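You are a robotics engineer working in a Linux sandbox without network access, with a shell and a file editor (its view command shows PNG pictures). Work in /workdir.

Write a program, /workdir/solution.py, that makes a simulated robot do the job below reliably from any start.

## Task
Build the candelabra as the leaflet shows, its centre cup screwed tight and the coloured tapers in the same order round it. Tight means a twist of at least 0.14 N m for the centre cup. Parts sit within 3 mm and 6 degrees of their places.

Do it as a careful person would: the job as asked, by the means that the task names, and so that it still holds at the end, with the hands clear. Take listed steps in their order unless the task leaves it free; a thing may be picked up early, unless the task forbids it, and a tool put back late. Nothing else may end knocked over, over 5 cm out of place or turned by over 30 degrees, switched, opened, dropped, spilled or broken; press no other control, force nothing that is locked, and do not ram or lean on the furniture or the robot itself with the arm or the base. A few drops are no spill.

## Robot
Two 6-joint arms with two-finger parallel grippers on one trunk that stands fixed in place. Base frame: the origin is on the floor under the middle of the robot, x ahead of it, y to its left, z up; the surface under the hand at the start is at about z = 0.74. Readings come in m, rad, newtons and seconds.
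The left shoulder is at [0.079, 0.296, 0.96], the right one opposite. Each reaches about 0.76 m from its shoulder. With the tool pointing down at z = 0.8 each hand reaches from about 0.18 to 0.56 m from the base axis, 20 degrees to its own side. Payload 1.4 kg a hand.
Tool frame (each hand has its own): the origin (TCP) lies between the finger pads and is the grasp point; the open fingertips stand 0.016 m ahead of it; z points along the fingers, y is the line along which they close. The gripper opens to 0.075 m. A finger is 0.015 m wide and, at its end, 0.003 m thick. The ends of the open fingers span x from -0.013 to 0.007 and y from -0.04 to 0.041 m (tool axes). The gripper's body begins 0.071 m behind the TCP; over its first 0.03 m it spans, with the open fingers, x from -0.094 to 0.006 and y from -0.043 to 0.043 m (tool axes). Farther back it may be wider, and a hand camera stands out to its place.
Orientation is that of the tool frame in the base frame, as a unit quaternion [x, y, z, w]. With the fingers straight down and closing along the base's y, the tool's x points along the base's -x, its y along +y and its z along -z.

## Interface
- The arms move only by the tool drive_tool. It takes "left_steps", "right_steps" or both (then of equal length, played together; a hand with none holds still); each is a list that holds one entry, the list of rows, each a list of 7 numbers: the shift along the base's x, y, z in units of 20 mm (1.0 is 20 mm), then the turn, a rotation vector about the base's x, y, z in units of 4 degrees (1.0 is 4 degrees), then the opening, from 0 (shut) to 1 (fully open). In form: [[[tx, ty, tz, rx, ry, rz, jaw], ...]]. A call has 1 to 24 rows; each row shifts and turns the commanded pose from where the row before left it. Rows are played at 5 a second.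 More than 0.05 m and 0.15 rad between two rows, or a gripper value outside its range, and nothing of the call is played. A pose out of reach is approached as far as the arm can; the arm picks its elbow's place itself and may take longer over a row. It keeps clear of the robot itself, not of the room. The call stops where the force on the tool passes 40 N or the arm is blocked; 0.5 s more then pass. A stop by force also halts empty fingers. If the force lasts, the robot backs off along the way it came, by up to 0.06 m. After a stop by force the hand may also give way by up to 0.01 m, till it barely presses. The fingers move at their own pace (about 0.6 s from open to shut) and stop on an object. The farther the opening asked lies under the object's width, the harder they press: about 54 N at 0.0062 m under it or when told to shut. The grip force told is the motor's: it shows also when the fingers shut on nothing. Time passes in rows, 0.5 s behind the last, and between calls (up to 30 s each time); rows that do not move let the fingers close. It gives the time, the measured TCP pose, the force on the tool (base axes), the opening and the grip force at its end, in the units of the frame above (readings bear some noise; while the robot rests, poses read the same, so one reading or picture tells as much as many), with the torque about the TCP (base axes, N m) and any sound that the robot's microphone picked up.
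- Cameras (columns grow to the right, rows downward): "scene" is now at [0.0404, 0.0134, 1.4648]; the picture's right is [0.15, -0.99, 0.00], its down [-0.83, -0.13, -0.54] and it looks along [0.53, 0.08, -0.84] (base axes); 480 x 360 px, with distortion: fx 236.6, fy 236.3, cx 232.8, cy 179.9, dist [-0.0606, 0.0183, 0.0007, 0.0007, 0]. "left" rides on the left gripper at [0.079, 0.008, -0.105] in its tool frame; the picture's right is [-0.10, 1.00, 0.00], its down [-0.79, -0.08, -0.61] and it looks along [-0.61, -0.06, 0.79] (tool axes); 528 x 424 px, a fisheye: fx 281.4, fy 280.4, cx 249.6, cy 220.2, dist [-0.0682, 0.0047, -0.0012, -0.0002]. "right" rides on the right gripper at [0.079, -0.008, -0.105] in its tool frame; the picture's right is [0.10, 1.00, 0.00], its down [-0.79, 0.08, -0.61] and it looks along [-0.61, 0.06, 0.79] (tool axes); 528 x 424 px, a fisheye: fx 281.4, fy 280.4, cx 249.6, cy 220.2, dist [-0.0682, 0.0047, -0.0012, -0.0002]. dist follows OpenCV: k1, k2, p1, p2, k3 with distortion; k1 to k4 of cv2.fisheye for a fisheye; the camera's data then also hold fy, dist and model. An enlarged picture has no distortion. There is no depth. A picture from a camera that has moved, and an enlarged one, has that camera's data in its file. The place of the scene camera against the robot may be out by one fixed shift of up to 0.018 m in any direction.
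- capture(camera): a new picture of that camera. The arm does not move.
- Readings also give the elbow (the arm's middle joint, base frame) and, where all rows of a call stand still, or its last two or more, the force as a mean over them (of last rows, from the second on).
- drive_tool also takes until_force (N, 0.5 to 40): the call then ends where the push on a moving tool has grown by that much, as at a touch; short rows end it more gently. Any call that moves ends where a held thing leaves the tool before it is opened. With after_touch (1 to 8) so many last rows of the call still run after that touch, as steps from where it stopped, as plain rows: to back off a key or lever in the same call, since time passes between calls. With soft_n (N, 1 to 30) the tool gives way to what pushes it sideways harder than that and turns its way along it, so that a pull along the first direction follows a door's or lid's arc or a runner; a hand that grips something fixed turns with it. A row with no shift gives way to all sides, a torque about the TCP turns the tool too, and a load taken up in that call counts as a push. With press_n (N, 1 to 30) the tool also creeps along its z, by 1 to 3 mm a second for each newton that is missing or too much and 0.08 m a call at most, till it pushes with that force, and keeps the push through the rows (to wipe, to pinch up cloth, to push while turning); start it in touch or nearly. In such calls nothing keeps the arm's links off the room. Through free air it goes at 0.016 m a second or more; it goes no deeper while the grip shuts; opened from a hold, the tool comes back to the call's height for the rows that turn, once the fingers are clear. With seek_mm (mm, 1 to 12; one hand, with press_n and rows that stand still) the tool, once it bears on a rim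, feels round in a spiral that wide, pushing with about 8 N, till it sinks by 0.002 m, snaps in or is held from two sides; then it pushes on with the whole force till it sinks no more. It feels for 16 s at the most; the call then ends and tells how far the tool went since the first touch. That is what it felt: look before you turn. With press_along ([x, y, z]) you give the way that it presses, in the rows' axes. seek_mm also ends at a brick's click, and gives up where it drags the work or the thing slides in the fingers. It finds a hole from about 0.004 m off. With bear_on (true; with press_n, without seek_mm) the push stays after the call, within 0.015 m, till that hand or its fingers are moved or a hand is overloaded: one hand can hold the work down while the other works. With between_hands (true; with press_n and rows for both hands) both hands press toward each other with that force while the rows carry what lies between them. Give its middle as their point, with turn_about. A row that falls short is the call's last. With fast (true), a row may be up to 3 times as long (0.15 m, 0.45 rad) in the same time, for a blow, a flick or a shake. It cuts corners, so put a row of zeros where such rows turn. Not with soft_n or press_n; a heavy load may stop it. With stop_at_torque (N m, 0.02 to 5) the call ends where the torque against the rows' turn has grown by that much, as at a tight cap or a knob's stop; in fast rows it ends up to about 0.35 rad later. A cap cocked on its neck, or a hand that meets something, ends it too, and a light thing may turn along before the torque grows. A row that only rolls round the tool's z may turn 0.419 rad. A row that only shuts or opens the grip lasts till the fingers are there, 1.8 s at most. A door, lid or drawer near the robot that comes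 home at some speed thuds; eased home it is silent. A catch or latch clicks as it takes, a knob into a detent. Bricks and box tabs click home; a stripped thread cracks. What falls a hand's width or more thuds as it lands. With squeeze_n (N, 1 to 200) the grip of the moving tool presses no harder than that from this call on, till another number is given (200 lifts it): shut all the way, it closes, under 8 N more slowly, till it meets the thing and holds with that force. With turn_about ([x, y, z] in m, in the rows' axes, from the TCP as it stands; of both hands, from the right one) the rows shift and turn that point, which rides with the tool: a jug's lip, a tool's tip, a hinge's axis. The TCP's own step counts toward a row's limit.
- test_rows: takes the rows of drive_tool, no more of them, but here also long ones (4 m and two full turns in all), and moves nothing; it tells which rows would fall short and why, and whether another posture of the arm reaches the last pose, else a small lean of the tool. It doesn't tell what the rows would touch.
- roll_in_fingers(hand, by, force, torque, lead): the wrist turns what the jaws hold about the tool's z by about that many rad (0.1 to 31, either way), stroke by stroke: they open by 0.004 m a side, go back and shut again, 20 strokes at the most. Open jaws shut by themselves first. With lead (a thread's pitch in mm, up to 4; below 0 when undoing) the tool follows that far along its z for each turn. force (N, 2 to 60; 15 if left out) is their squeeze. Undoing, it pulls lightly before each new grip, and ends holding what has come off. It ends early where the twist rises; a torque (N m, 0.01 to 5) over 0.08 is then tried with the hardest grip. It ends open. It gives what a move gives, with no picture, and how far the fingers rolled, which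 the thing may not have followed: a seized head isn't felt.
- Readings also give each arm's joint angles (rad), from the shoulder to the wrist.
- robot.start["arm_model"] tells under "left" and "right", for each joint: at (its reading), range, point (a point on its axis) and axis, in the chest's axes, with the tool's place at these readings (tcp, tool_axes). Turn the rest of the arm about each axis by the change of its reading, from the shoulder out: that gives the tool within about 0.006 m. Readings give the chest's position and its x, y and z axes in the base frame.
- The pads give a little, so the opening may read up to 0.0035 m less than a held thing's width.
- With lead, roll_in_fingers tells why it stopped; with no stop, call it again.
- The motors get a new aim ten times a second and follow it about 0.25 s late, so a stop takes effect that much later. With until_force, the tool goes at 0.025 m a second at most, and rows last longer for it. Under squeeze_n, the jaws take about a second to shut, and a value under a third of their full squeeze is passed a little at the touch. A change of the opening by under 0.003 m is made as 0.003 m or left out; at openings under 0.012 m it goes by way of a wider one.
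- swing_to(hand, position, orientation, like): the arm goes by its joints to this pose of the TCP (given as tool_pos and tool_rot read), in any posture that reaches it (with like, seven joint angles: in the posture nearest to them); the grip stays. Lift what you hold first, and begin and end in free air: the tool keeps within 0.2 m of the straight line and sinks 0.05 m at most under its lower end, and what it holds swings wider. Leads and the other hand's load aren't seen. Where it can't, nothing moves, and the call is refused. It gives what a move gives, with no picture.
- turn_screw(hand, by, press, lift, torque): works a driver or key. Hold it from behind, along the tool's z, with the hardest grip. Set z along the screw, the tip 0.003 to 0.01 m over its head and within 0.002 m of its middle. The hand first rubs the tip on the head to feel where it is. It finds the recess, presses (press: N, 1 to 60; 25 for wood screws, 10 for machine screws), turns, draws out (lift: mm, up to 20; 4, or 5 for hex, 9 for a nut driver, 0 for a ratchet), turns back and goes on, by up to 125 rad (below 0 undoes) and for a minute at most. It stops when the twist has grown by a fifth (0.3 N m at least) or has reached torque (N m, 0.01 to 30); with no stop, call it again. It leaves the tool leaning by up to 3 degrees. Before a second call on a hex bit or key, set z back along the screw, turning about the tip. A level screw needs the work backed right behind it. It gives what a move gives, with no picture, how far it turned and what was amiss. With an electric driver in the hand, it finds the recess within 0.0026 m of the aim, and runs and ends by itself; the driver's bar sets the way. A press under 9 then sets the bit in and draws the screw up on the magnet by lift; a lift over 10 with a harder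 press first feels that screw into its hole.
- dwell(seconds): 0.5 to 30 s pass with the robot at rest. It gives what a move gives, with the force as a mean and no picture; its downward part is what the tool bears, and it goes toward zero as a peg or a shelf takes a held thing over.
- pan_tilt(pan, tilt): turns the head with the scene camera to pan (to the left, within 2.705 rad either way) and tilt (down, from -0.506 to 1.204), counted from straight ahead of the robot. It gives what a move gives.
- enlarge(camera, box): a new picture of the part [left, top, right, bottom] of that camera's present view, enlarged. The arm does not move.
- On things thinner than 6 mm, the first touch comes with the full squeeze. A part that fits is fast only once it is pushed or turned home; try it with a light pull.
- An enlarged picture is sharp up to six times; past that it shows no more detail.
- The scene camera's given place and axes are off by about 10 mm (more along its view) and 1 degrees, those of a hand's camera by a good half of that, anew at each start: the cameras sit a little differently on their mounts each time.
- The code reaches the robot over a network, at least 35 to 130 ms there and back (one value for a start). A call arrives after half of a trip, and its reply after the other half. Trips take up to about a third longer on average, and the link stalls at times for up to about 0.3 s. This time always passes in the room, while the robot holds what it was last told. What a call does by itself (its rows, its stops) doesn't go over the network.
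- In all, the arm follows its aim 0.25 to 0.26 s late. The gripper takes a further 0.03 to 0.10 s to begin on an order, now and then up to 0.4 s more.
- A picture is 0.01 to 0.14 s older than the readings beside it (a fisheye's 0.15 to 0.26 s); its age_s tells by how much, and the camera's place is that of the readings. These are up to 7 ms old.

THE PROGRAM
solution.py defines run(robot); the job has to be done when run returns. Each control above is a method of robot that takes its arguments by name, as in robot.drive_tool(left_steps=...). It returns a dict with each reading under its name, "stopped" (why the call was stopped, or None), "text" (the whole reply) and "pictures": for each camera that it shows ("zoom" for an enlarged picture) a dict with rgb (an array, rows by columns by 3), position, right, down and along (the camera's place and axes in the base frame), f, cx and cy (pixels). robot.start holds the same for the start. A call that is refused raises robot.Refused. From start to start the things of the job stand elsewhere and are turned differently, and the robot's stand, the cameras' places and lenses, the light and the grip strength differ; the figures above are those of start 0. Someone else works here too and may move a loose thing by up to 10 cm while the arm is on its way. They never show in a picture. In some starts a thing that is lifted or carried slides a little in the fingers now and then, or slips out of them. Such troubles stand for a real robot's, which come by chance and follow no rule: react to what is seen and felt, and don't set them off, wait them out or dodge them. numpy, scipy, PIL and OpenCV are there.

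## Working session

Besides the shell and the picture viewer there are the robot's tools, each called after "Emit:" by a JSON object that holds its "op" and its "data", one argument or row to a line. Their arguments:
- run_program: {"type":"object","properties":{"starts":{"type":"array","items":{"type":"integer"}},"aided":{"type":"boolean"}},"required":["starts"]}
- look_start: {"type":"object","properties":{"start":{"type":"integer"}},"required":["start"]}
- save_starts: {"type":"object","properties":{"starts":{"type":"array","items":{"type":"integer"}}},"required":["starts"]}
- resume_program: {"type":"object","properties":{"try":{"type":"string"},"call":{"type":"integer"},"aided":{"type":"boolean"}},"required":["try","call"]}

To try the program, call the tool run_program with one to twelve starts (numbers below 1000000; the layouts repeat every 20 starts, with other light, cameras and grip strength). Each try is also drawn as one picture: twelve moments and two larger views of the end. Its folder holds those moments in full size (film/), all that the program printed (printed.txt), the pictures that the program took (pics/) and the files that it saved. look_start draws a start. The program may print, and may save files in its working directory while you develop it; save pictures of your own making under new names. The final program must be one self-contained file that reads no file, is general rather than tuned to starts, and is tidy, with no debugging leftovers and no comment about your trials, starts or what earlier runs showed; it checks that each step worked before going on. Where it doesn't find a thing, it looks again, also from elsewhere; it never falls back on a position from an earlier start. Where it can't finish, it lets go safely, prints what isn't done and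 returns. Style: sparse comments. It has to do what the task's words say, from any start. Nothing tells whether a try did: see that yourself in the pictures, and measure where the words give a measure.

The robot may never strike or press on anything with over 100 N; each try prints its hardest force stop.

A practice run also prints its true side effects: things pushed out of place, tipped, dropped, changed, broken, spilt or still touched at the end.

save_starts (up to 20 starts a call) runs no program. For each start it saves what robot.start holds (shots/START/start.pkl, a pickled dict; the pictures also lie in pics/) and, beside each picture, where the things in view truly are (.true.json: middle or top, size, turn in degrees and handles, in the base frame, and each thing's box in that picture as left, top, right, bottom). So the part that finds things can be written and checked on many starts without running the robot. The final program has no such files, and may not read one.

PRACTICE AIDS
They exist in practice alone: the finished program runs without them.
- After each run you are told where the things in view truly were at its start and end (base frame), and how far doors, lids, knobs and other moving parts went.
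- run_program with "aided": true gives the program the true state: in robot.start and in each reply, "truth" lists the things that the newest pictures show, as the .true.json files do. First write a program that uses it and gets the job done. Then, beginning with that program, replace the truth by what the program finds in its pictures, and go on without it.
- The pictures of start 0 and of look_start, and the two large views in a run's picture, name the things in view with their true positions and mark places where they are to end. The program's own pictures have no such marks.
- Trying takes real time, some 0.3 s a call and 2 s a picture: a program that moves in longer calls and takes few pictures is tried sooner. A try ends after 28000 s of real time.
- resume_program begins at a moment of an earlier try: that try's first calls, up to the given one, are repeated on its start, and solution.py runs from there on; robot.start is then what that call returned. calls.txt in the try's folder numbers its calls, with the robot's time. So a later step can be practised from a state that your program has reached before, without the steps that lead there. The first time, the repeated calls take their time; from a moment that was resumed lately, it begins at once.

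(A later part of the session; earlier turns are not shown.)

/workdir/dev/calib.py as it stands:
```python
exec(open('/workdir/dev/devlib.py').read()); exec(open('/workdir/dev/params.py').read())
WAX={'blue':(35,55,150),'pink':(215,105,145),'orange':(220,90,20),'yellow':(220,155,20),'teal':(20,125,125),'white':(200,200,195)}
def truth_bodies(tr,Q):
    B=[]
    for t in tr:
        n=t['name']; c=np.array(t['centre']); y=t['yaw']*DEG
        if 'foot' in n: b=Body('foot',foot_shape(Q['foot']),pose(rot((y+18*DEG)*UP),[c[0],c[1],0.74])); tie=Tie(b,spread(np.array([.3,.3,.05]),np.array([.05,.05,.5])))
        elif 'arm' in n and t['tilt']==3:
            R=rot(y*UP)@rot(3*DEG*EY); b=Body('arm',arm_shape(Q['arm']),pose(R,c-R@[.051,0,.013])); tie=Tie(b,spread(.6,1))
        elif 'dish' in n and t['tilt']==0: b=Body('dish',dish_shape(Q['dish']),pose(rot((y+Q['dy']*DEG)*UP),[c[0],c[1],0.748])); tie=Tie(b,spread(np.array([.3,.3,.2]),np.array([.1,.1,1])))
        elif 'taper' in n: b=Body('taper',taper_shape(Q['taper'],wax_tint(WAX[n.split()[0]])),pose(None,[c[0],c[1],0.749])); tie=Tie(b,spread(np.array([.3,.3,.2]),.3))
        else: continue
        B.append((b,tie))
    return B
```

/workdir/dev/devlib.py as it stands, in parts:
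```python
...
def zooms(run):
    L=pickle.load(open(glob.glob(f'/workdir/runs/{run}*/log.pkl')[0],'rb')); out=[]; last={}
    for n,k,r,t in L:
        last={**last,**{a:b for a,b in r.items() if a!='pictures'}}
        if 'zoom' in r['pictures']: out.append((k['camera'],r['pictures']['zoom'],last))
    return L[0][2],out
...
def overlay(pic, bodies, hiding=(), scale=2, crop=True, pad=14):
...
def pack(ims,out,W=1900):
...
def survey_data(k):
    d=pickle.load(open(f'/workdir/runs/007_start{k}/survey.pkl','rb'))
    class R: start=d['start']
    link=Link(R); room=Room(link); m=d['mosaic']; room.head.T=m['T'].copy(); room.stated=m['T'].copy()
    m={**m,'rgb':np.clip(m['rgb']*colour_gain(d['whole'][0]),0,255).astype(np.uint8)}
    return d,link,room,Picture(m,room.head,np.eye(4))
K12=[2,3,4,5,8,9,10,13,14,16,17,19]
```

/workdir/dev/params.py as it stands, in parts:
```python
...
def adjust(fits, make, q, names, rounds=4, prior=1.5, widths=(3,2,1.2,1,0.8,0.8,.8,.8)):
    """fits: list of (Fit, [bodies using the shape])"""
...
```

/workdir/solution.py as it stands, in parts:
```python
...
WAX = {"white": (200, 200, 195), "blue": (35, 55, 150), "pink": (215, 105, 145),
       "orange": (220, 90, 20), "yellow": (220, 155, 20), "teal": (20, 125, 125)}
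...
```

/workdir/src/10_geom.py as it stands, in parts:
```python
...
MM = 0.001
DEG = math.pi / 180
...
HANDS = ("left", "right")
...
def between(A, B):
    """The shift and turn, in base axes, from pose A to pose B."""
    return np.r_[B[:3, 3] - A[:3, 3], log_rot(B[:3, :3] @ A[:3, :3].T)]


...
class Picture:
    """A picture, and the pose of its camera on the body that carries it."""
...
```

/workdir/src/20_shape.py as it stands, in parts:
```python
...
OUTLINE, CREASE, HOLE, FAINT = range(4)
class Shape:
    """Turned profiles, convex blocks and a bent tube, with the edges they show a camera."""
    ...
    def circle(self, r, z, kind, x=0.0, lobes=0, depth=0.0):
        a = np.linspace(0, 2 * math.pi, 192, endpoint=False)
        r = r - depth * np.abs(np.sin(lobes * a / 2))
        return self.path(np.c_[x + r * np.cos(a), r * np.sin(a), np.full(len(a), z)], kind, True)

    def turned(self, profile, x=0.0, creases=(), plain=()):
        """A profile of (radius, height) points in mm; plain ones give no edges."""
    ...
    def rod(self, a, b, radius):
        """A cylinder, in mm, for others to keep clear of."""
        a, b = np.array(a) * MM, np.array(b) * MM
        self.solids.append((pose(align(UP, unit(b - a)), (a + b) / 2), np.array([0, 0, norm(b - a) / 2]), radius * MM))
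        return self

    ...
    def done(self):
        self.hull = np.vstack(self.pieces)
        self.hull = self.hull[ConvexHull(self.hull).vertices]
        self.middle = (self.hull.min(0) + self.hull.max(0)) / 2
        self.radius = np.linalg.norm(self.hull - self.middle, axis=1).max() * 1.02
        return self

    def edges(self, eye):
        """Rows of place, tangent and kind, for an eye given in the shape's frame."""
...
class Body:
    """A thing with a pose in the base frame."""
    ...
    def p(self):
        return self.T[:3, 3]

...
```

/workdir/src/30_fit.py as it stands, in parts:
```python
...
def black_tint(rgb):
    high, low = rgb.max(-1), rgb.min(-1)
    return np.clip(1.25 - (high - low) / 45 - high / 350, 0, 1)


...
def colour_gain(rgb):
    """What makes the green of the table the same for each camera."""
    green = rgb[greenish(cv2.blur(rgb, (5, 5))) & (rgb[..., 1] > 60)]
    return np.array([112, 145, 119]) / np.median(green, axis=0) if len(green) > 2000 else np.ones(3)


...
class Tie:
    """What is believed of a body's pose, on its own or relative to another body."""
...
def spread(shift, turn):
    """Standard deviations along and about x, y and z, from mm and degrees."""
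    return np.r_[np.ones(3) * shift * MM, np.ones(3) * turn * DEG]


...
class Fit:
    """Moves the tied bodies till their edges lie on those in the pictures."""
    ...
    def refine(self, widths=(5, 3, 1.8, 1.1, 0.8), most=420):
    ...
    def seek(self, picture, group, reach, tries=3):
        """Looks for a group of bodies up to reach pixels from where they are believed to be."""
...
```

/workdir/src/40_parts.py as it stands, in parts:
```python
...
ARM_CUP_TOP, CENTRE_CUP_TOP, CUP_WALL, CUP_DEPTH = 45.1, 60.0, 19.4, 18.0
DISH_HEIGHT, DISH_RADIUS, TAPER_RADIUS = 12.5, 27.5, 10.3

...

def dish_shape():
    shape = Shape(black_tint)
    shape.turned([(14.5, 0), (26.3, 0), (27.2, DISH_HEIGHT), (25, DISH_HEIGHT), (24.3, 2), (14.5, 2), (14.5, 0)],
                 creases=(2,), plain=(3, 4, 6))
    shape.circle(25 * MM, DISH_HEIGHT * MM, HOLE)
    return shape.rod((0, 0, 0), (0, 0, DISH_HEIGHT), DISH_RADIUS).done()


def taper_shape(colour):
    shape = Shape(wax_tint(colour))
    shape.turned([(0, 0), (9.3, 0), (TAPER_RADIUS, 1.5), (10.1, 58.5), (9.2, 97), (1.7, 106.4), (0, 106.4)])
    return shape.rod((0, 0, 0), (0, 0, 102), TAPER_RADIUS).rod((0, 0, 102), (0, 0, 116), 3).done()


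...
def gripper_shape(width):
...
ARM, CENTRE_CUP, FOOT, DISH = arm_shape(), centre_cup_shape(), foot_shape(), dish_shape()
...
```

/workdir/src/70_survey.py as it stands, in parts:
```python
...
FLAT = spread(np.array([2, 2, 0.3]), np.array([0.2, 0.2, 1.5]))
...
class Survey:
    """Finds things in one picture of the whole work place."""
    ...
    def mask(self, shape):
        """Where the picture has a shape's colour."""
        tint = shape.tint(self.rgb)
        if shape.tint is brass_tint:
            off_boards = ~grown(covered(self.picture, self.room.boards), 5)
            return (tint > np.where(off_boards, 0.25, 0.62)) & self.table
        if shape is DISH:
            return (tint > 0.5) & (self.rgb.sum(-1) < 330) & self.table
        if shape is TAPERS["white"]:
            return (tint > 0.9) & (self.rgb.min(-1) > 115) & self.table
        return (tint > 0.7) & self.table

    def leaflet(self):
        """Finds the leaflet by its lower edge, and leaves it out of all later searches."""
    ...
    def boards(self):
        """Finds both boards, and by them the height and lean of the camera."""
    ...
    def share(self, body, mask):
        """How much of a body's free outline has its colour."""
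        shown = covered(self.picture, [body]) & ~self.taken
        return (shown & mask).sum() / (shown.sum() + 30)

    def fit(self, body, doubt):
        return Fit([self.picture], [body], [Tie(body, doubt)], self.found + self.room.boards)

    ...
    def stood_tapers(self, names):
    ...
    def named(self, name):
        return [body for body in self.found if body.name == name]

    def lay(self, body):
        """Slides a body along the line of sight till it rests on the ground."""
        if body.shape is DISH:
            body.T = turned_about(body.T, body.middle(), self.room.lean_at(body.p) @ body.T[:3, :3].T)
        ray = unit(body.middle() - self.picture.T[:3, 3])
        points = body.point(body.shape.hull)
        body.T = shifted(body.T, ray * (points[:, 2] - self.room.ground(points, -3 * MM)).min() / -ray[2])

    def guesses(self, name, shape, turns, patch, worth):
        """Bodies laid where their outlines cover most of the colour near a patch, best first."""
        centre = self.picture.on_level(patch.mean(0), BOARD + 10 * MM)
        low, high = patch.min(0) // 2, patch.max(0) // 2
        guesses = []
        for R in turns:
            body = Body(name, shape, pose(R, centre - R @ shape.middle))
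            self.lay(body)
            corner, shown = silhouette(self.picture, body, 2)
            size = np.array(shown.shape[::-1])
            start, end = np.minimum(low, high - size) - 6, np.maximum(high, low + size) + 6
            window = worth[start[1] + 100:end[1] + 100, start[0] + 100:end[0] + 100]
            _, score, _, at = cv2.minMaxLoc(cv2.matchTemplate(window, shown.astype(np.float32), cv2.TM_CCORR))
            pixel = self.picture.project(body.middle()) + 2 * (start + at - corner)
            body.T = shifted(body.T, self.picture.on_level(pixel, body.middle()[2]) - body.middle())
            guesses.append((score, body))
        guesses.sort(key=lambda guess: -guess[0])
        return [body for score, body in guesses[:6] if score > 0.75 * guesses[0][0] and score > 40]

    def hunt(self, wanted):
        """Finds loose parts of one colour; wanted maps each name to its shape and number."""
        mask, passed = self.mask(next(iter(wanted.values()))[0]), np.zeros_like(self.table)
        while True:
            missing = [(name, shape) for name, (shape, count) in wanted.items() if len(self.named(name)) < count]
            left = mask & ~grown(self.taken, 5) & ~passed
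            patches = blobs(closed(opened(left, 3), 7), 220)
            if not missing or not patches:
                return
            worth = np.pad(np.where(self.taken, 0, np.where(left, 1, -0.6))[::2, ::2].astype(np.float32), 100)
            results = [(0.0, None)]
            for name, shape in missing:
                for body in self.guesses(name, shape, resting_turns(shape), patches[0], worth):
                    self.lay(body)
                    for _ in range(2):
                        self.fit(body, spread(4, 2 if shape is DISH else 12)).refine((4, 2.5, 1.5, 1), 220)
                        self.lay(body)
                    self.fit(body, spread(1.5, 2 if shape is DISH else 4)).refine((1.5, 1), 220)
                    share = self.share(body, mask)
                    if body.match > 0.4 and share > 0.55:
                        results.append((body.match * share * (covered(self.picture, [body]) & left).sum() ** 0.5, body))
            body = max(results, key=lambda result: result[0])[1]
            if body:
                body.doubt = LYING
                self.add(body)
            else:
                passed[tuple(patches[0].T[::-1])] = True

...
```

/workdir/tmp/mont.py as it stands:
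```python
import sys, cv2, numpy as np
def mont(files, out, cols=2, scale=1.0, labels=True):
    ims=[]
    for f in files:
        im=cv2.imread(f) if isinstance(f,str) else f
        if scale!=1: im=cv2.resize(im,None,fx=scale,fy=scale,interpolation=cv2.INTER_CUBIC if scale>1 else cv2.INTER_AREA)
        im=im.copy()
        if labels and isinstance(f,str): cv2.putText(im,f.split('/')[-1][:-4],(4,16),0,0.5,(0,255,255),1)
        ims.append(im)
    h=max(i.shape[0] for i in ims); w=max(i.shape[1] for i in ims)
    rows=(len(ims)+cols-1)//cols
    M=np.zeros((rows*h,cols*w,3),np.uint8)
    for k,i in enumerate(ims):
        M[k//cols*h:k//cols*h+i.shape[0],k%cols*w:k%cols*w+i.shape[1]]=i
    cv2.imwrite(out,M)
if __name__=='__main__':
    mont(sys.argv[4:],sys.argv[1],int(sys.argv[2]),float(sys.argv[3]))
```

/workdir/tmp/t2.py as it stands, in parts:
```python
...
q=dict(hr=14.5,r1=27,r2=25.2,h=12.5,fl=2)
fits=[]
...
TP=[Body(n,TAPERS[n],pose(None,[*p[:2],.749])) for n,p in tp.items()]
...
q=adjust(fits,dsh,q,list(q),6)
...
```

```bash
cd /workdir && python3 -c "
exec(open('dev/devlib.py').read())
d,link,room,pic=survey_data(4)
cv2.imwrite('tmp/m.png',pic.rgb[...,::-1])
"
```

```text
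(no output)
```

View /workdir/tmp/m.png

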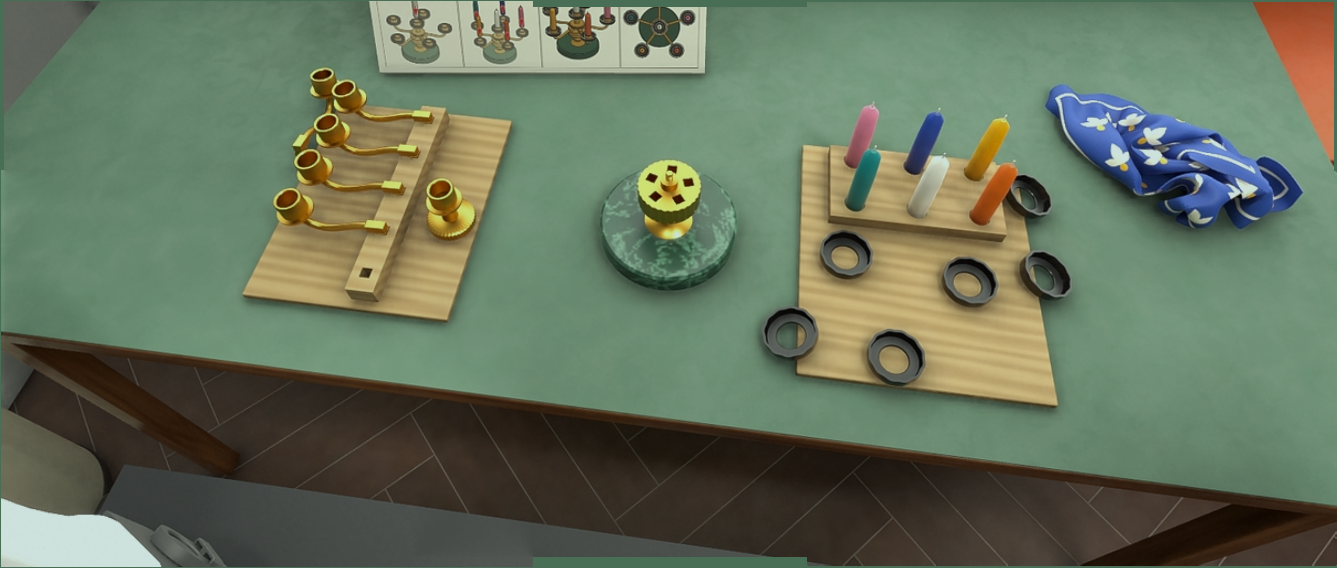

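```bash
cd /workdir && python3 -c "
exec(open('dev/devlib.py').read())
for run in ('006_start2','004_start2'):
    st,Z=zooms(run)
    print(run,[(i,c,int(z['f'])) for i,(c,z,l) in enumerate(Z)])
st,Z=zooms('006_start2')
mont([z['rgb'][...,::-1].copy() for c,z,l in Z if c=='right'],'tmp/a.png',6,0.45)
"; ls tmp
```

```text
006_start2 [(0, 'scene', 554), (1, 'scene', 554), (2, 'scene', 554), (3, 'scene', 554), (4, 'scene', 554), (5, 'left', 531), (6, 'left', 531), (7, 'left', 531), (8, 'left', 531), (9, 'left', 352), (10, 'left', 342), (11, 'left', 531), (12, 'left', 531), (13, 'left', 531), (14, 'left', 531), (15, 'left', 531), (16, 'right', 531), (17, 'right', 372)]
004_start2 [(0, 'scene', 753), (1, 'left', 524), (2, 'scene', 765)]
Q.pkl
a.png
b.png
footq.pkl
handq.pkl
init.pkl
m.png
m0.png
m1.png
mont.py
montage.py
t.py
t2.py
```

View /workdir/tmp/a.png

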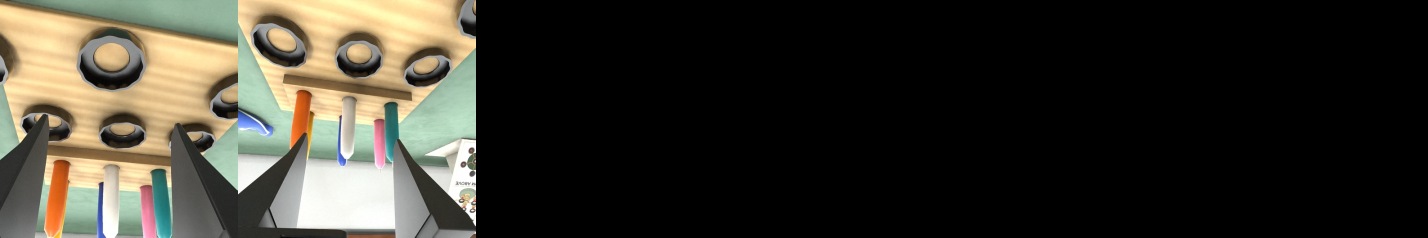

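```bash
cd /workdir && python3 -c "
exec(open('dev/devlib.py').read())
st,Z=zooms('006_start2')
a=Z[16][1]['rgb'][...,::-1]; b=Z[17][1]['rgb'][...,::-1]
r=lambda im,s: cv2.resize(im,None,fx=s,fy=s,interpolation=cv2.INTER_CUBIC)
pack([r(a[50:220,160:340],3),r(a[240:340,30:330],3),r(b[40:200,20:350],3)],'tmp/a.png',1500)
"
```

```text
(no output)
```

View /workdir/tmp/a.png

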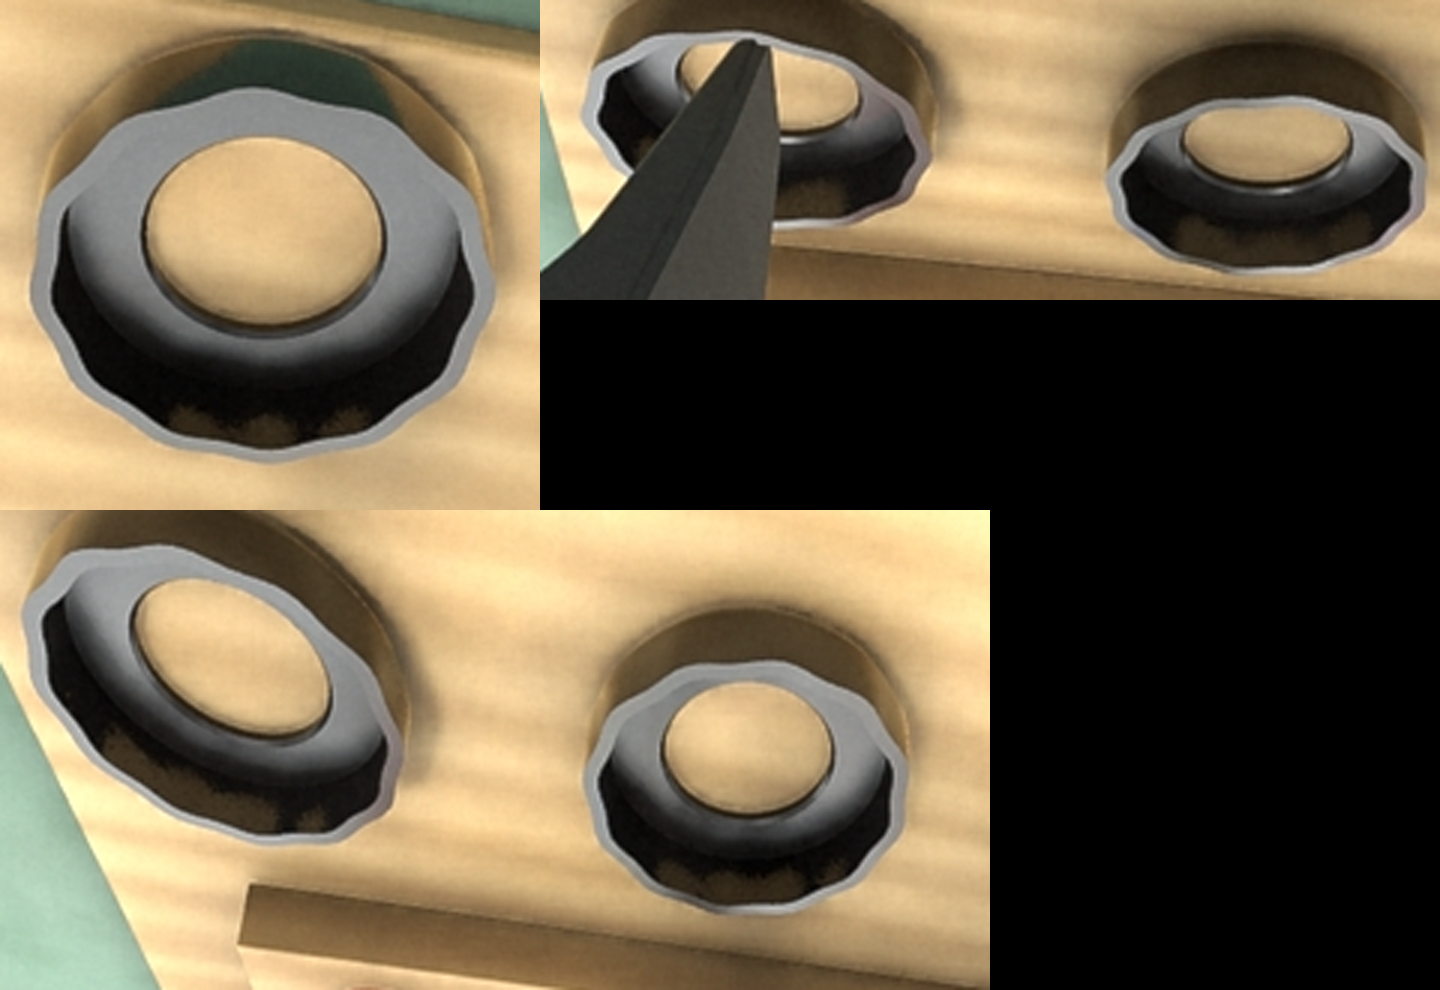

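```bash
cd /workdir && cat tmp/t2.py
```

```text
exec(open('/workdir/dev/calib.py').read())
def dsh(q):
    s=Shape(black_tint)
    s.turned([(q['hr'],0),(26,0),(q['r1'],q['h']),(q['r1']-1,q['h']),(24.3,q['fl']),(q['hr'],q['fl']),(q['hr'],0)],creases=(2,),plain=(1,3,4,6))
    s.cones[1,5]=0
    s.circle(q['r2']*MM,q['h']*MM,HOLE)
    return s.done()
q=dict(hr=14.5,r1=27,r2=25.2,h=12.5,fl=2)
fits=[]
flat=spread(np.array([3,3,.1]),np.array([.1,.1,3]))
for k,(cT,*_) in zip((7,12,13,14),pickle.load(open('tmp/init.pkl','rb'))):
    S,Z=zooms(f'005_start{k}'); cam=Body('cam',None,cT); pic=Picture(Z[3][1],cam,np.eye(4))
    B=[Body('dish',dsh(q),pose(None,[*t['centre'][:2],BOARD])) for t in truth(k) if 'dish' in t['name'] and t['tilt']==0]
    fits.append((Fit([pic],B,[Tie(b,spread(np.array([.5,.5,.1]),.1)) for b in B]),B))
S,Z=zooms('006_start2'); tr=truth(2)
tp={t['name'].split()[0]:np.array(t['centre']) for t in tr if 'taper' in t['name']}
c=(tp['pink']+tp['orange'])/2; y2=bearing(tp['pink']-tp['yellow'])-90*DEG
tray=Body('tray',TRAY,pose(rot(y2*UP),[*(c-0.0843*heading(y2))[:2],TABLE]))
B=[Body('dish',dsh(q),pose(None,[*t['centre'][:2],BOARD])) for t in tr if 'dish' in t['name'] and t['tilt']==0]
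TP=[Body(n,TAPERS[n],pose(None,[*p[:2],.749])) for n,p in tp.items()]
pics=[];ties=[Tie(b,spread(np.array([.5,.5,.1]),.1)) for b in B]+[Tie(tray,FLAT*.4)]+[Tie(b,spread(.5,1)) for b in TP]
for i in (16,17):
    pic=stated(Z[i][1]); pics.append(pic); t=Tie(pic.carrier,spread(20,5)); ties.append(t)
    F=Fit([pic],B+TP+[tray],[t]); F.seek(pic,B+TP,110,5); F.refine((8,5,3,2,1)); print(F.match)
fits.append((Fit(pics,B+TP+[tray],ties),B))
q=adjust(fits,dsh,q,list(q),6)
for b in B: b.shape=dsh(q)
pack([overlay(p,B+TP+[tray],(),1.8) for p in pics],'tmp/a.png')
```

```bash
cd /workdir && python3 - <<'E'
import re
s=open('src/30_fit.py').read()
s=s.replace("return np.clip(1.25 - (high - low) / 45 - high / 350, 0, 1)","return np.clip(1.25 - (high - low) / 40 - np.maximum(high - 170, 0) / 90, 0, 1)")
open('src/30_fit.py','w').write(s)
t=open('tmp/t2.py').read()
t=t.replace("""creases=(2,),plain=(1,3,4,6))
    s.cones[1,5]=0
""","""plain=(1,2,3,4,6))
    s.circle(q['r1']*MM,q['h']*MM,CREASE)
""").replace("(q['r1']-1,q['h'])","(q['r2'],q['h'])").replace("q=dict(hr=14.5,r1=27,r2=25.2,h=12.5,fl=2)","q=dict(hr=14.3,r1=27.3,r2=25.3,h=12,fl=2)")
t=t.replace("q=adjust(fits,dsh,q,list(q),6)","q1=adjust(fits[:4],dsh,q,list(q),4,widths=(1.5,1,.8,.8)); q=adjust(fits[4:],dsh,q,list(q),4,widths=(1.5,1,.8,.8))")
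t=t.replace("overlay(p,B+TP+[tray],(),1.8)","overlay(p,B,TP,2.5)[:700]")
open('tmp/t2.py','w').write(t)
E
python3 tmp/t2.py
```

```text
0.6547621718134092
0.7131194635310131
hr=14.10(0.03) r1=26.77(0.03) r2=26.96(0.04) h=10.45(0.10) fl=0.08(0.12)
match [np.float64(0.81), np.float64(0.79), np.float64(0.83), np.float64(0.8)]
hr=14.37(0.05) r1=27.62(0.04) r2=25.01(0.04) h=12.24(0.10) fl=1.41(0.20)
match [np.float64(0.7)]
```

View /workdir/tmp/a.png

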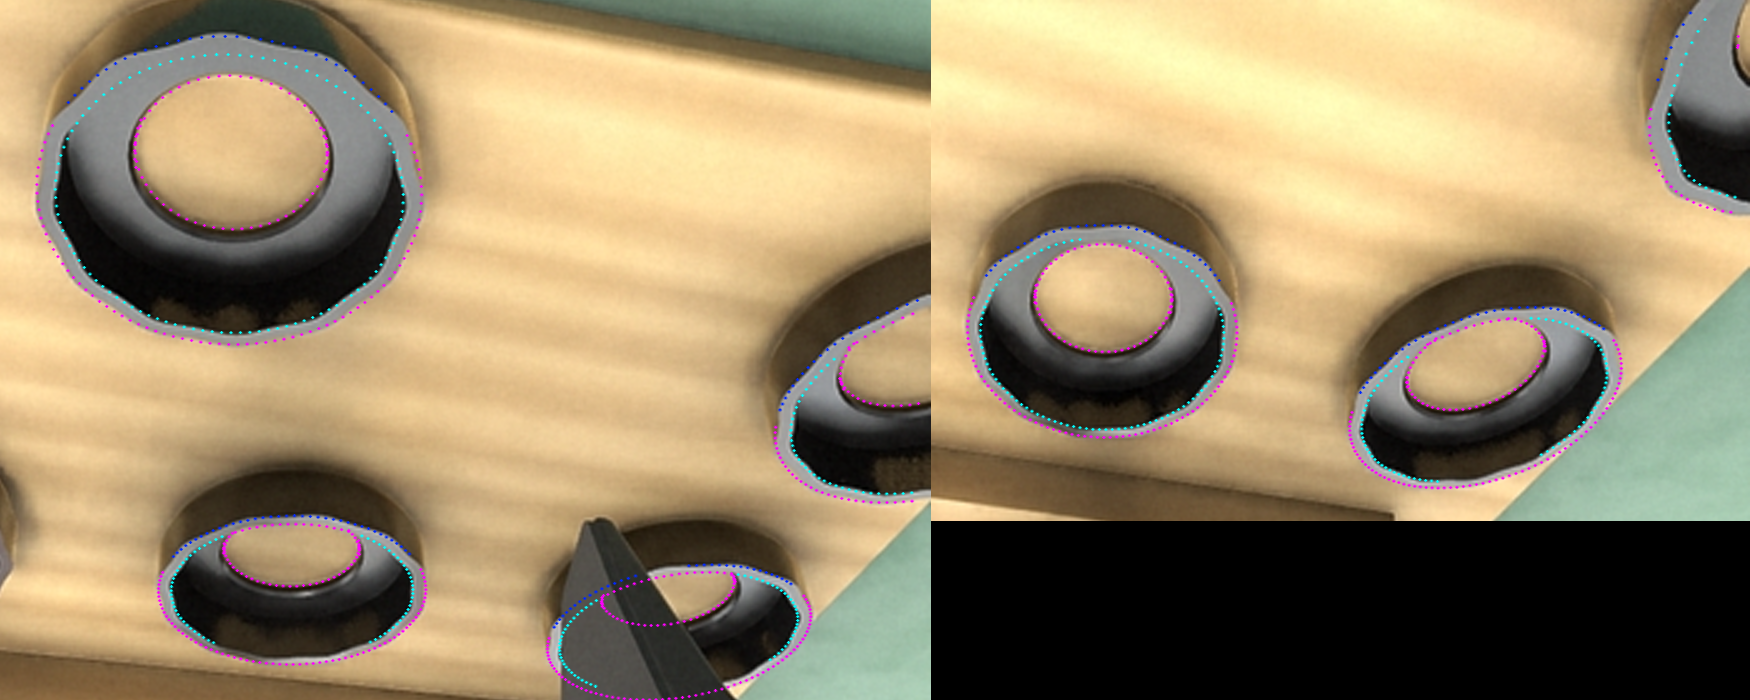

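```bash
cd /workdir && python3 - <<'E'
s=open('src/40_parts.py').read()
a=s.index("def dish_shape"); b=s.index("def taper_shape")
s=s[:a]+'''def dish_shape():
    """Its wall mirrors what is near, so only the hole and the rim give edges."""
    shape = Shape(black_tint)
    shape.turned([(14.4, 0), (26.3, 0), (DISH_RADIUS, DISH_HEIGHT), (25, DISH_HEIGHT), (24.3, 1.4), (14.4, 1.4), (14.4, 0)],
                 plain=(1, 2, 3, 4, 6))
    shape.circle(DISH_RADIUS * MM, DISH_HEIGHT * MM, CREASE).circle(25 * MM, DISH_HEIGHT * MM, HOLE)
    return shape.rod((0, 0, 0), (0, 0, DISH_HEIGHT), DISH_RADIUS).done()


'''+s[b:]
s=s.replace("DISH_HEIGHT, DISH_RADIUS, TAPER_RADIUS = 12.5, 27.5, 10.3","DISH_HEIGHT, DISH_RADIUS, TAPER_RADIUS = 12.2, 27.6, 10.3")
open('src/40_parts.py','w').write(s)
s=open('src/70_survey.py').read()
s=s.replace("spread(4, 2 if shape is DISH else 12)","spread(4, 0.3 if shape is DISH else 12)").replace("spread(1.5, 2 if shape is DISH else 4)","spread(1.5, 0.3 if shape is DISH else 4)")
open('src/70_survey.py','w').write(s)
E
python3 tmp/t.py 2>&1 | grep mean
cat > tmp/t3.py <<'E'
exec(open('/workdir/dev/devlib.py').read())
ims=[]
for k in K12:
    d=pickle.load(open(f'/workdir/runs/007_start{k}/survey.pkl','rb'))
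    for side,(data,w,mount) in zip(HANDS,d['fingers']):
        g=colour_gain(d['start']['pictures'][side]['rgb']); data={**data,'rgb':np.clip(data['rgb']*g,0,255).astype(np.uint8)}
        hand=Body('hand',gripper_shape(round(w/MM*2)/2),np.eye(4)); cam=Body('cam',None,mount.copy()); pic=Picture(data,cam,np.eye(4))
        t=time.time(); F=Fit([pic],[hand],[Tie(cam,spread(5,.45))]); F.seek(pic,[hand],50,3).refine((8,5,3,2,1.2,1))
        e=between(mount,cam.T); print(k,side[0],'%.2f'%F.match,(e[:3]/MM).round(1),(e[3:]/DEG).round(2),'%.1f'%(time.time()-t),end=' | ' if side=='left' else '\n')
        ims.append(overlay(pic,[hand],(),0.9,False))
pack(ims[:8],'tmp/a.png')
E
python3 tmp/t3.py
```

```text
   mean [20.1  1.9  0.1 -0.7] maxdev [82.4 43.7  1.7 13. ]
   mean [20.6  4.5  0.  -1.1] maxdev [79.9 84.4  1.6 17.8]
   mean [-3.  -8.6 -0.3 -0. ] maxdev [12.9  4.1  2.4  1.9]
   mean [11.6  5.4  0.1  0. ] maxdev [ 86.7 107.1   1.9   1.9]
   mean [-4.3 -8.5  0.   0. ] maxdev [4.  2.8 1.9 1.6]
   mean [-0.1  5.8  0.   0.1] maxdev [1.8 1.4 1.9 1.6]
   mean [12.7  2.2 -0.   0.3] maxdev [0.9 0.9 1.8 1.8]
   mean [-10.5   2.8  -0.2   0. ] maxdev [2.8 1.2 1.4 1.3]
   mean [-15.5 -19.8   0.3  -0.7] maxdev [ 43.8 126.5   1.4  14.1]
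   mean [ 9.5  9.1 -0.1 -0.1] maxdev [3.6 1.8 2.3 2.5]
   mean [ -0.5 -11.1  -0.2   0.4] maxdev [1.7 1.6 1.6 4.7]
   mean [10.1  3.6  0.1 -0.1] maxdev [6.2 2.5 2.1 1.7]
2 l 0.69 [ 3.3 -0.5 -9.6] [-0.31  0.4   0.5 ] 0.1 | 2 r 0.73 [3.8 3.  3.1] [-0.88  0.82  0.34] 0.1
3 l 0.73 [ 5.  -6.4 -5. ] [0.12 0.02 0.17] 0.1 | 3 r 0.73 [-2.4 -1.6  3.9] [ 0.3   0.14 -0.36] 0.1
4 l 0.72 [  4.6   4.2 -10.9] [ 0.14  0.29 -0.  ] 0.1 | 4 r 0.74 [ 3.  -2.2 -4.5] [ 0.6   0.11 -0.6 ] 0.1
5 l 0.79 [ 1.9  2.5 -7.1] [-0.38  0.38  0.71] 0.1 | 5 r 0.73 [-7.9  0.4 10.9] [ 0.14 -0.48 -0.18] 0.1
8 l 0.74 [-3.5 -1.3  4.9] [ 0.05 -0.12  0.36] 0.1 | 8 r 0.73 [ 0.5 -0.1 -4.1] [ 0.17  0.14 -0.13] 0.1
9 l 0.72 [-1.6 -3.5 -9.1] [-0.39  0.22  0.66] 0.1 | 9 r 0.73 [ 8.2  2.  -9.2] [-0.52  0.95  0.37] 0.1
10 l 0.77 [-4.   6.4  1.1] [-0.58  0.26  0.27] 0.1 | 10 r 0.73 [-3.   4.9 -0.1] [-0.34  0.06  0.29] 0.1
13 l 0.74 [-4.9  1.2 -0. ] [-0.54 -0.02  0.79] 0.0 | 13 r 0.76 [  4.7  -8.8 -11.3] [ 0.18  0.32 -0.2 ] 0.1
14 l 0.75 [ 2.1  0.9 -5.7] [-0.2   0.06  0.43] 0.1 | 14 r 0.68 [-8.6 -2.1  9.9] [ 0.1   0.79 -0.12] 0.1
16 l 0.77 [-2.3 -3.4 -1.4] [-0.47  0.53  0.6 ] 0.0 | 16 r 0.79 [-7.  -1.4  3.3] [-0.25  0.01 -0.01] 0.0
17 l 0.69 [-0.4 -1.6  8.7] [ 0.18  0.74 -0.25] 0.0 | 17 r 0.77 [-4.5  2.5 -0.5] [ 0.36  0.1  -0.16] 0.1
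19 l 0.69 [ 2.6  0.6 -7.4] [-0.12  0.86  0.15] 0.1 | 19 r 0.70 [-1.9  1.3  2.4] [-0.12  0.09  0.07] 0.1
```

View /workdir/tmp/a.png

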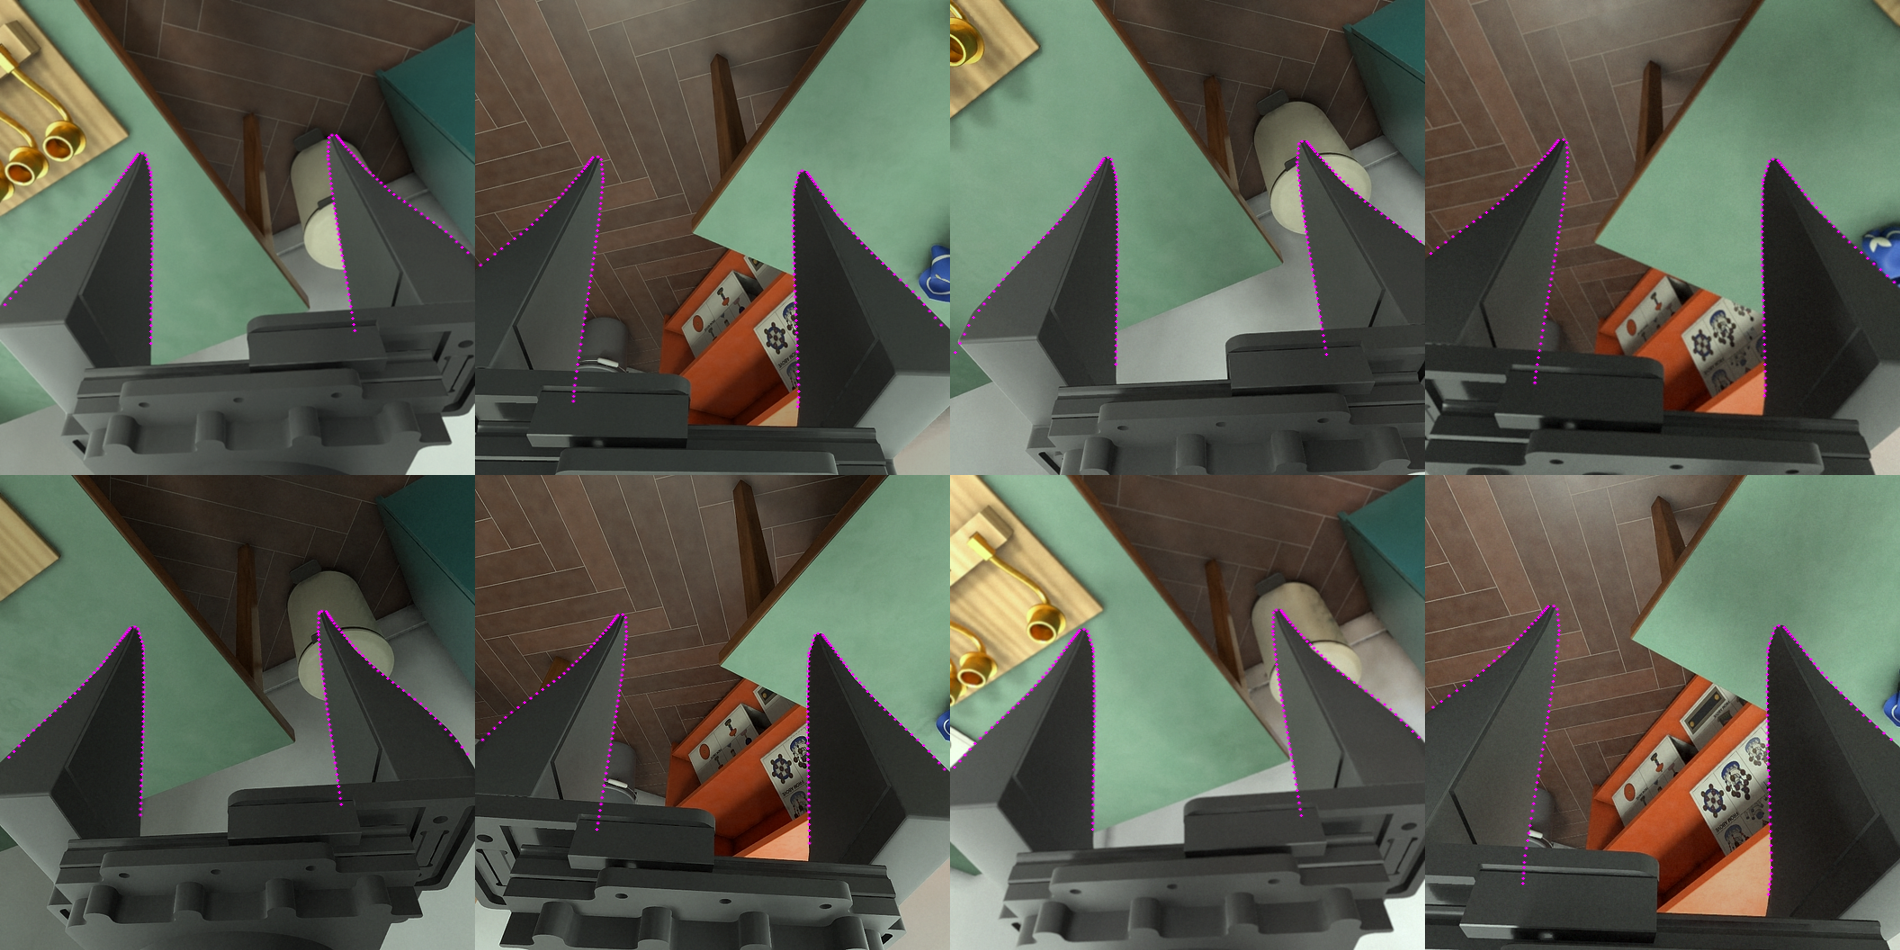

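```bash
cd /workdir && cat > tmp/t4.py <<'E'
exec(open('/workdir/dev/devlib.py').read())
ims=[]
for k in (2,3,5,14):
    d,link,room,pic=survey_data(k)
    s=Survey(room,pic); s.boards(); card=s.leaflet(); s.stood_tapers(WAX); s.hunt({'dish':(DISH,6)})
    print(k,[(b.p[:2].round(2),round(b.match,2)) for b in s.named('dish')])
    ims.append(overlay(pic,s.named('dish')+room.boards[1:],(),1.2,pad=60))
pack(ims,'tmp/a.png',1400)
E
python3 tmp/t4.py
```

```text
2 [(array([ 0.48, -0.3 ]), np.float64(0.67)), (array([ 0.48, -0.22]), np.float64(0.65)), (array([ 0.48, -0.13]), np.float64(0.65))]
3 [(array([ 0.35, -0.26]), np.float64(0.71)), (array([ 0.44, -0.27]), np.float64(0.66)), (array([ 0.44, -0.18]), np.float64(0.66))]
5 [(array([ 0.44, -0.23]), np.float64(0.55)), (array([ 0.35, -0.19]), np.float64(0.67)), (array([ 0.43, -0.1 ]), np.float64(0.64)), (array([ 0.43, -0.02]), np.float64(0.66))]
14 [(array([ 0.37, -0.44]), np.float64(0.72)), (array([ 0.37, -0.35]), np.float64(0.7)), (array([ 0.36, -0.27]), np.float64(0.67)), (array([ 0.47, -0.45]), np.float64(0.68)), (array([ 0.45, -0.35]), np.float64(0.69))]
```

View /workdir/tmp/a.png

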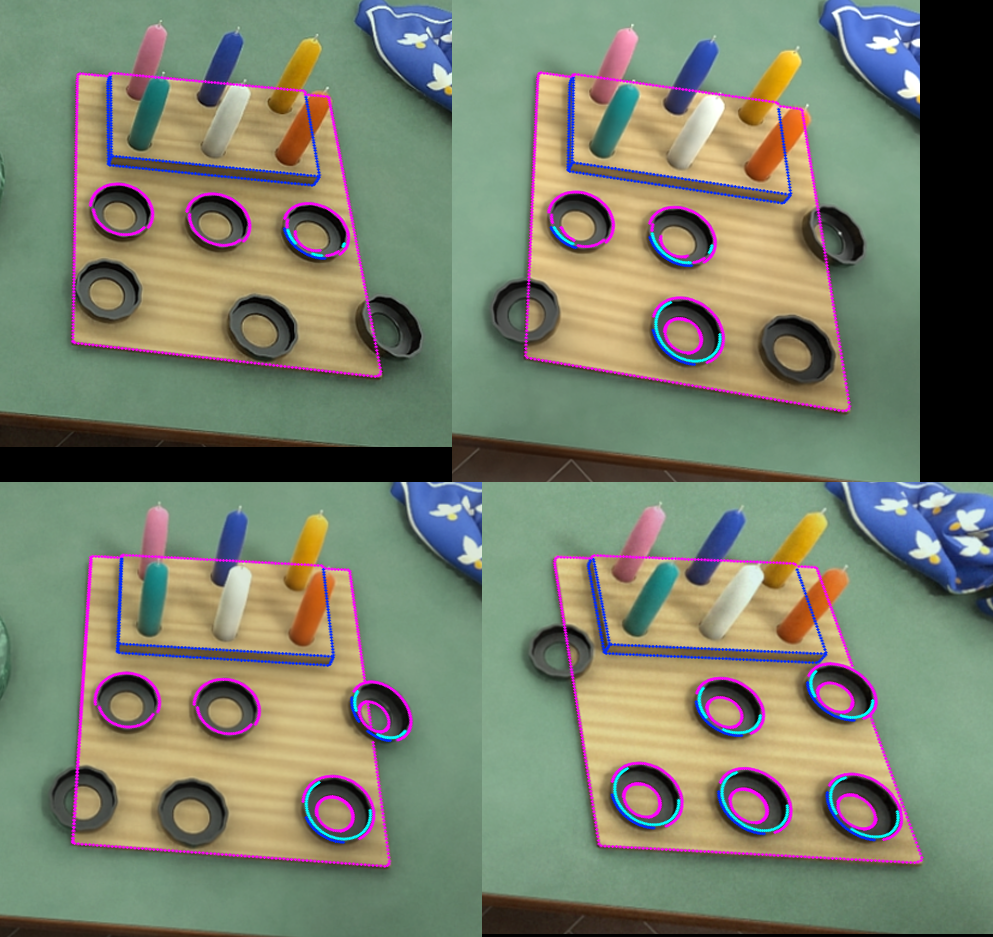

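```bash
cd /workdir && python3 - <<'E'
s=open('src/30_fit.py').read()
s=s.replace("np.clip(1.25 - (high - low) / 40 - np.maximum","np.clip(1.35 - (high - low) / 28 - np.maximum")
open('src/30_fit.py','w').write(s)
s=open('src/70_survey.py').read()
s=s.replace("(tint > 0.5) & (self.rgb.sum(-1) < 330)","(tint > 0.75) & (self.rgb.sum(-1) < 330)")
old=s[s.index("                    self.lay(body)\n                    for _ in range(2):"):s.index("                    share = self.share(body, mask)")]
new='''                    for widths in ((4, 2.5, 1.5, 1), (4, 2.5, 1.5, 1), (1.5, 1)):
                        self.lay(body)
                        doubt = FLAT * 2 if shape is DISH else spread(1, 3) * widths[0]
                        self.fit(body, doubt).refine(widths, 220)
'''
s=s.replace(old,new)
open('src/70_survey.py','w').write(s)
E
python3 tmp/t.py 2>&1 | cut -c1-200 | sed 's/\[(array.*\])\]//'; python3 tmp/t3.py | cut -c1-100 | head -4
```

```text
2 t 0.4 1.2 1.7 0.4 [0.71 0.11 0.74] [(array([ 0.67, -0.52,  0.74]), array([0.15, 0.08, 0.02]))] 19 di0.58 di0.67 di0.64 di0.67 di0.65 di0.65
   mean [ 3.6 -1.8  0.4  0.2] maxdev [3.1 0.7 1.4 1.5]
3 t 0.4 1.2 1.6 0.3 [0.77 0.   0.74] [(array([ 0.63, -0.56,  0.74]), array([0.14, 0.08, 0.02]))] 19 di0.59 di0.60 di0.66 di0.65
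   mean [14.6  2.2  0.3  0. ] maxdev [4.4 2.3 1.3 2. ]
4 t 0.4 1.1 1.6 0.4 [0.75 0.03 0.74] [(array([ 0.65, -0.53,  0.74]), array([0.14, 0.08, 0.02]))] 19 di0.56 di0.64 di0.62 di0.64 di0.59 di0.64
   mean [-3.2 -8.5  0.1  0.1] maxdev [13.1  4.4  2.   1.9]
5 t 0.4 1.1 1.6 0.3 [0.61 0.27 0.74] [(array([ 0.64, -0.39,  0.74]), array([0.14, 0.08, 0.02]))] 19 di0.58 di0.67 di0.66 di0.60 di0.64 di0.65
   mean [ 4.9 14.6  0.5  0. ] maxdev [7.3 2.1 1.6 1.9]
8 t 0.4 1.1 1.1 0.4 [0.66 0.04 0.74] [(array([ 0.61, -0.52,  0.74]), array([0.15, 0.08, 0.02]))] 19 di0.67 di0.67 di0.64 di0.48 di0.61 di0.63
   mean [-4.4 -8.4  0.4  0. ] maxdev [4.1 2.8 1.5 1.7]
9 t 0.4 1.1 1.9 0.4 [0.68 0.12 0.74] [(array([ 0.62, -0.45,  0.74]), array([0.14, 0.08, 0.02]))] 19 di0.60 di0.63 di0.65 di0.61 di0.63 di0.62
   mean [-0.3  5.8  0.5  0.1] maxdev [2.  1.5 1.5 1.7]
10 t 0.5 1.3 3.2 0.4 [0.66 0.08 0.74] [(array([ 0.64, -0.51,  0.74]), array([0.14, 0.08, 0.02]))] 19 di0.63 di0.63 di0.68 di0.67 di0.64 di0.64
   mean [12.6  2.3  0.3  0.4] maxdev [1.1 0.8 1.5 1.8]
13 t 0.5 1.3 2.8 0.4 [0.64 0.16 0.74] [(array([ 0.61, -0.46,  0.74]), array([0.14, 0.08, 0.02]))] 19 di0.62 di0.60 di0.66 di0.65 di0.65 di0.60
   mean [-10.7   2.8   0.2   0.1] maxdev [2.9 1.3 1.  1.3]
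14 t 0.5 1.3 2.8 0.4 [0.68 0.02 0.74] [(array([ 0.66, -0.59,  0.74]), array([0.11, 0.09, 0.02]))] 19 ar0.59 di0.59 di0.70 di0.66 di0.69 di0.69
   mean [-12.8 -11.2   0.4   0.1] maxdev [4.2 2.  1.3 2.8]
16 t 0.5 1.3 3.0 0.4 [0.72 0.2  0.74] [(array([ 0.69, -0.4 ,  0.74]), array([0.14, 0.08, 0.02]))] 19 di0.68 di0.70 di0.69 di0.69 di0.63
   mean [9.3 9.1 0.3 0.1] maxdev [3.4 1.8 1.3 1.7]
17 t 0.5 1.4 3.1 0.4 [ 0.67 -0.01  0.74] [(array([ 0.62, -0.57,  0.74]), array([0.13, 0.08, 0.02]))] 19 di0.61 di0.65 di0.65 di0.64 di0.64 di0.64
   mean [ -0.7 -10.9   0.3   0.6] maxdev [1.9 1.8 1.5 3.7]
19 t 0.5 1.4 2.2 0.4 [0.72 0.14 0.74] [(array([ 0.67, -0.46,  0.74]), array([0.14, 0.08, 0.02]))] 19 di0.58 di0.65 di0.66 di0.63 di0.64 di0.63
   mean [ 9.8  3.7  0.4 -0. ] maxdev [6.5 3.  1.7 1.8]
2 l 0.70 [ 3.3 -0.5 -9.6] [-0.3   0.39  0.5 ] 0.1 | 2 r 0.74 [3.8 3.  3.1] [-0.88  0.82  0.34] 0.1
3 l 0.73 [ 5.1 -6.4 -5. ] [0.12 0.02 0.16] 0.1 | 3 r 0.73 [-2.4 -1.6  3.9] [ 0.31  0.14 -0.36] 0.1
4 l 0.73 [  4.6   4.2 -10.9] [ 0.14  0.29 -0.  ] 0.1 | 4 r 0.74 [ 3.  -2.2 -4.5] [ 0.59  0.1  -0.61]
5 l 0.79 [ 1.9  2.5 -7. ] [-0.37  0.37  0.72] 0.1 | 5 r 0.73 [-7.9  0.4 10.9] [ 0.14 -0.48 -0.19] 0.
```

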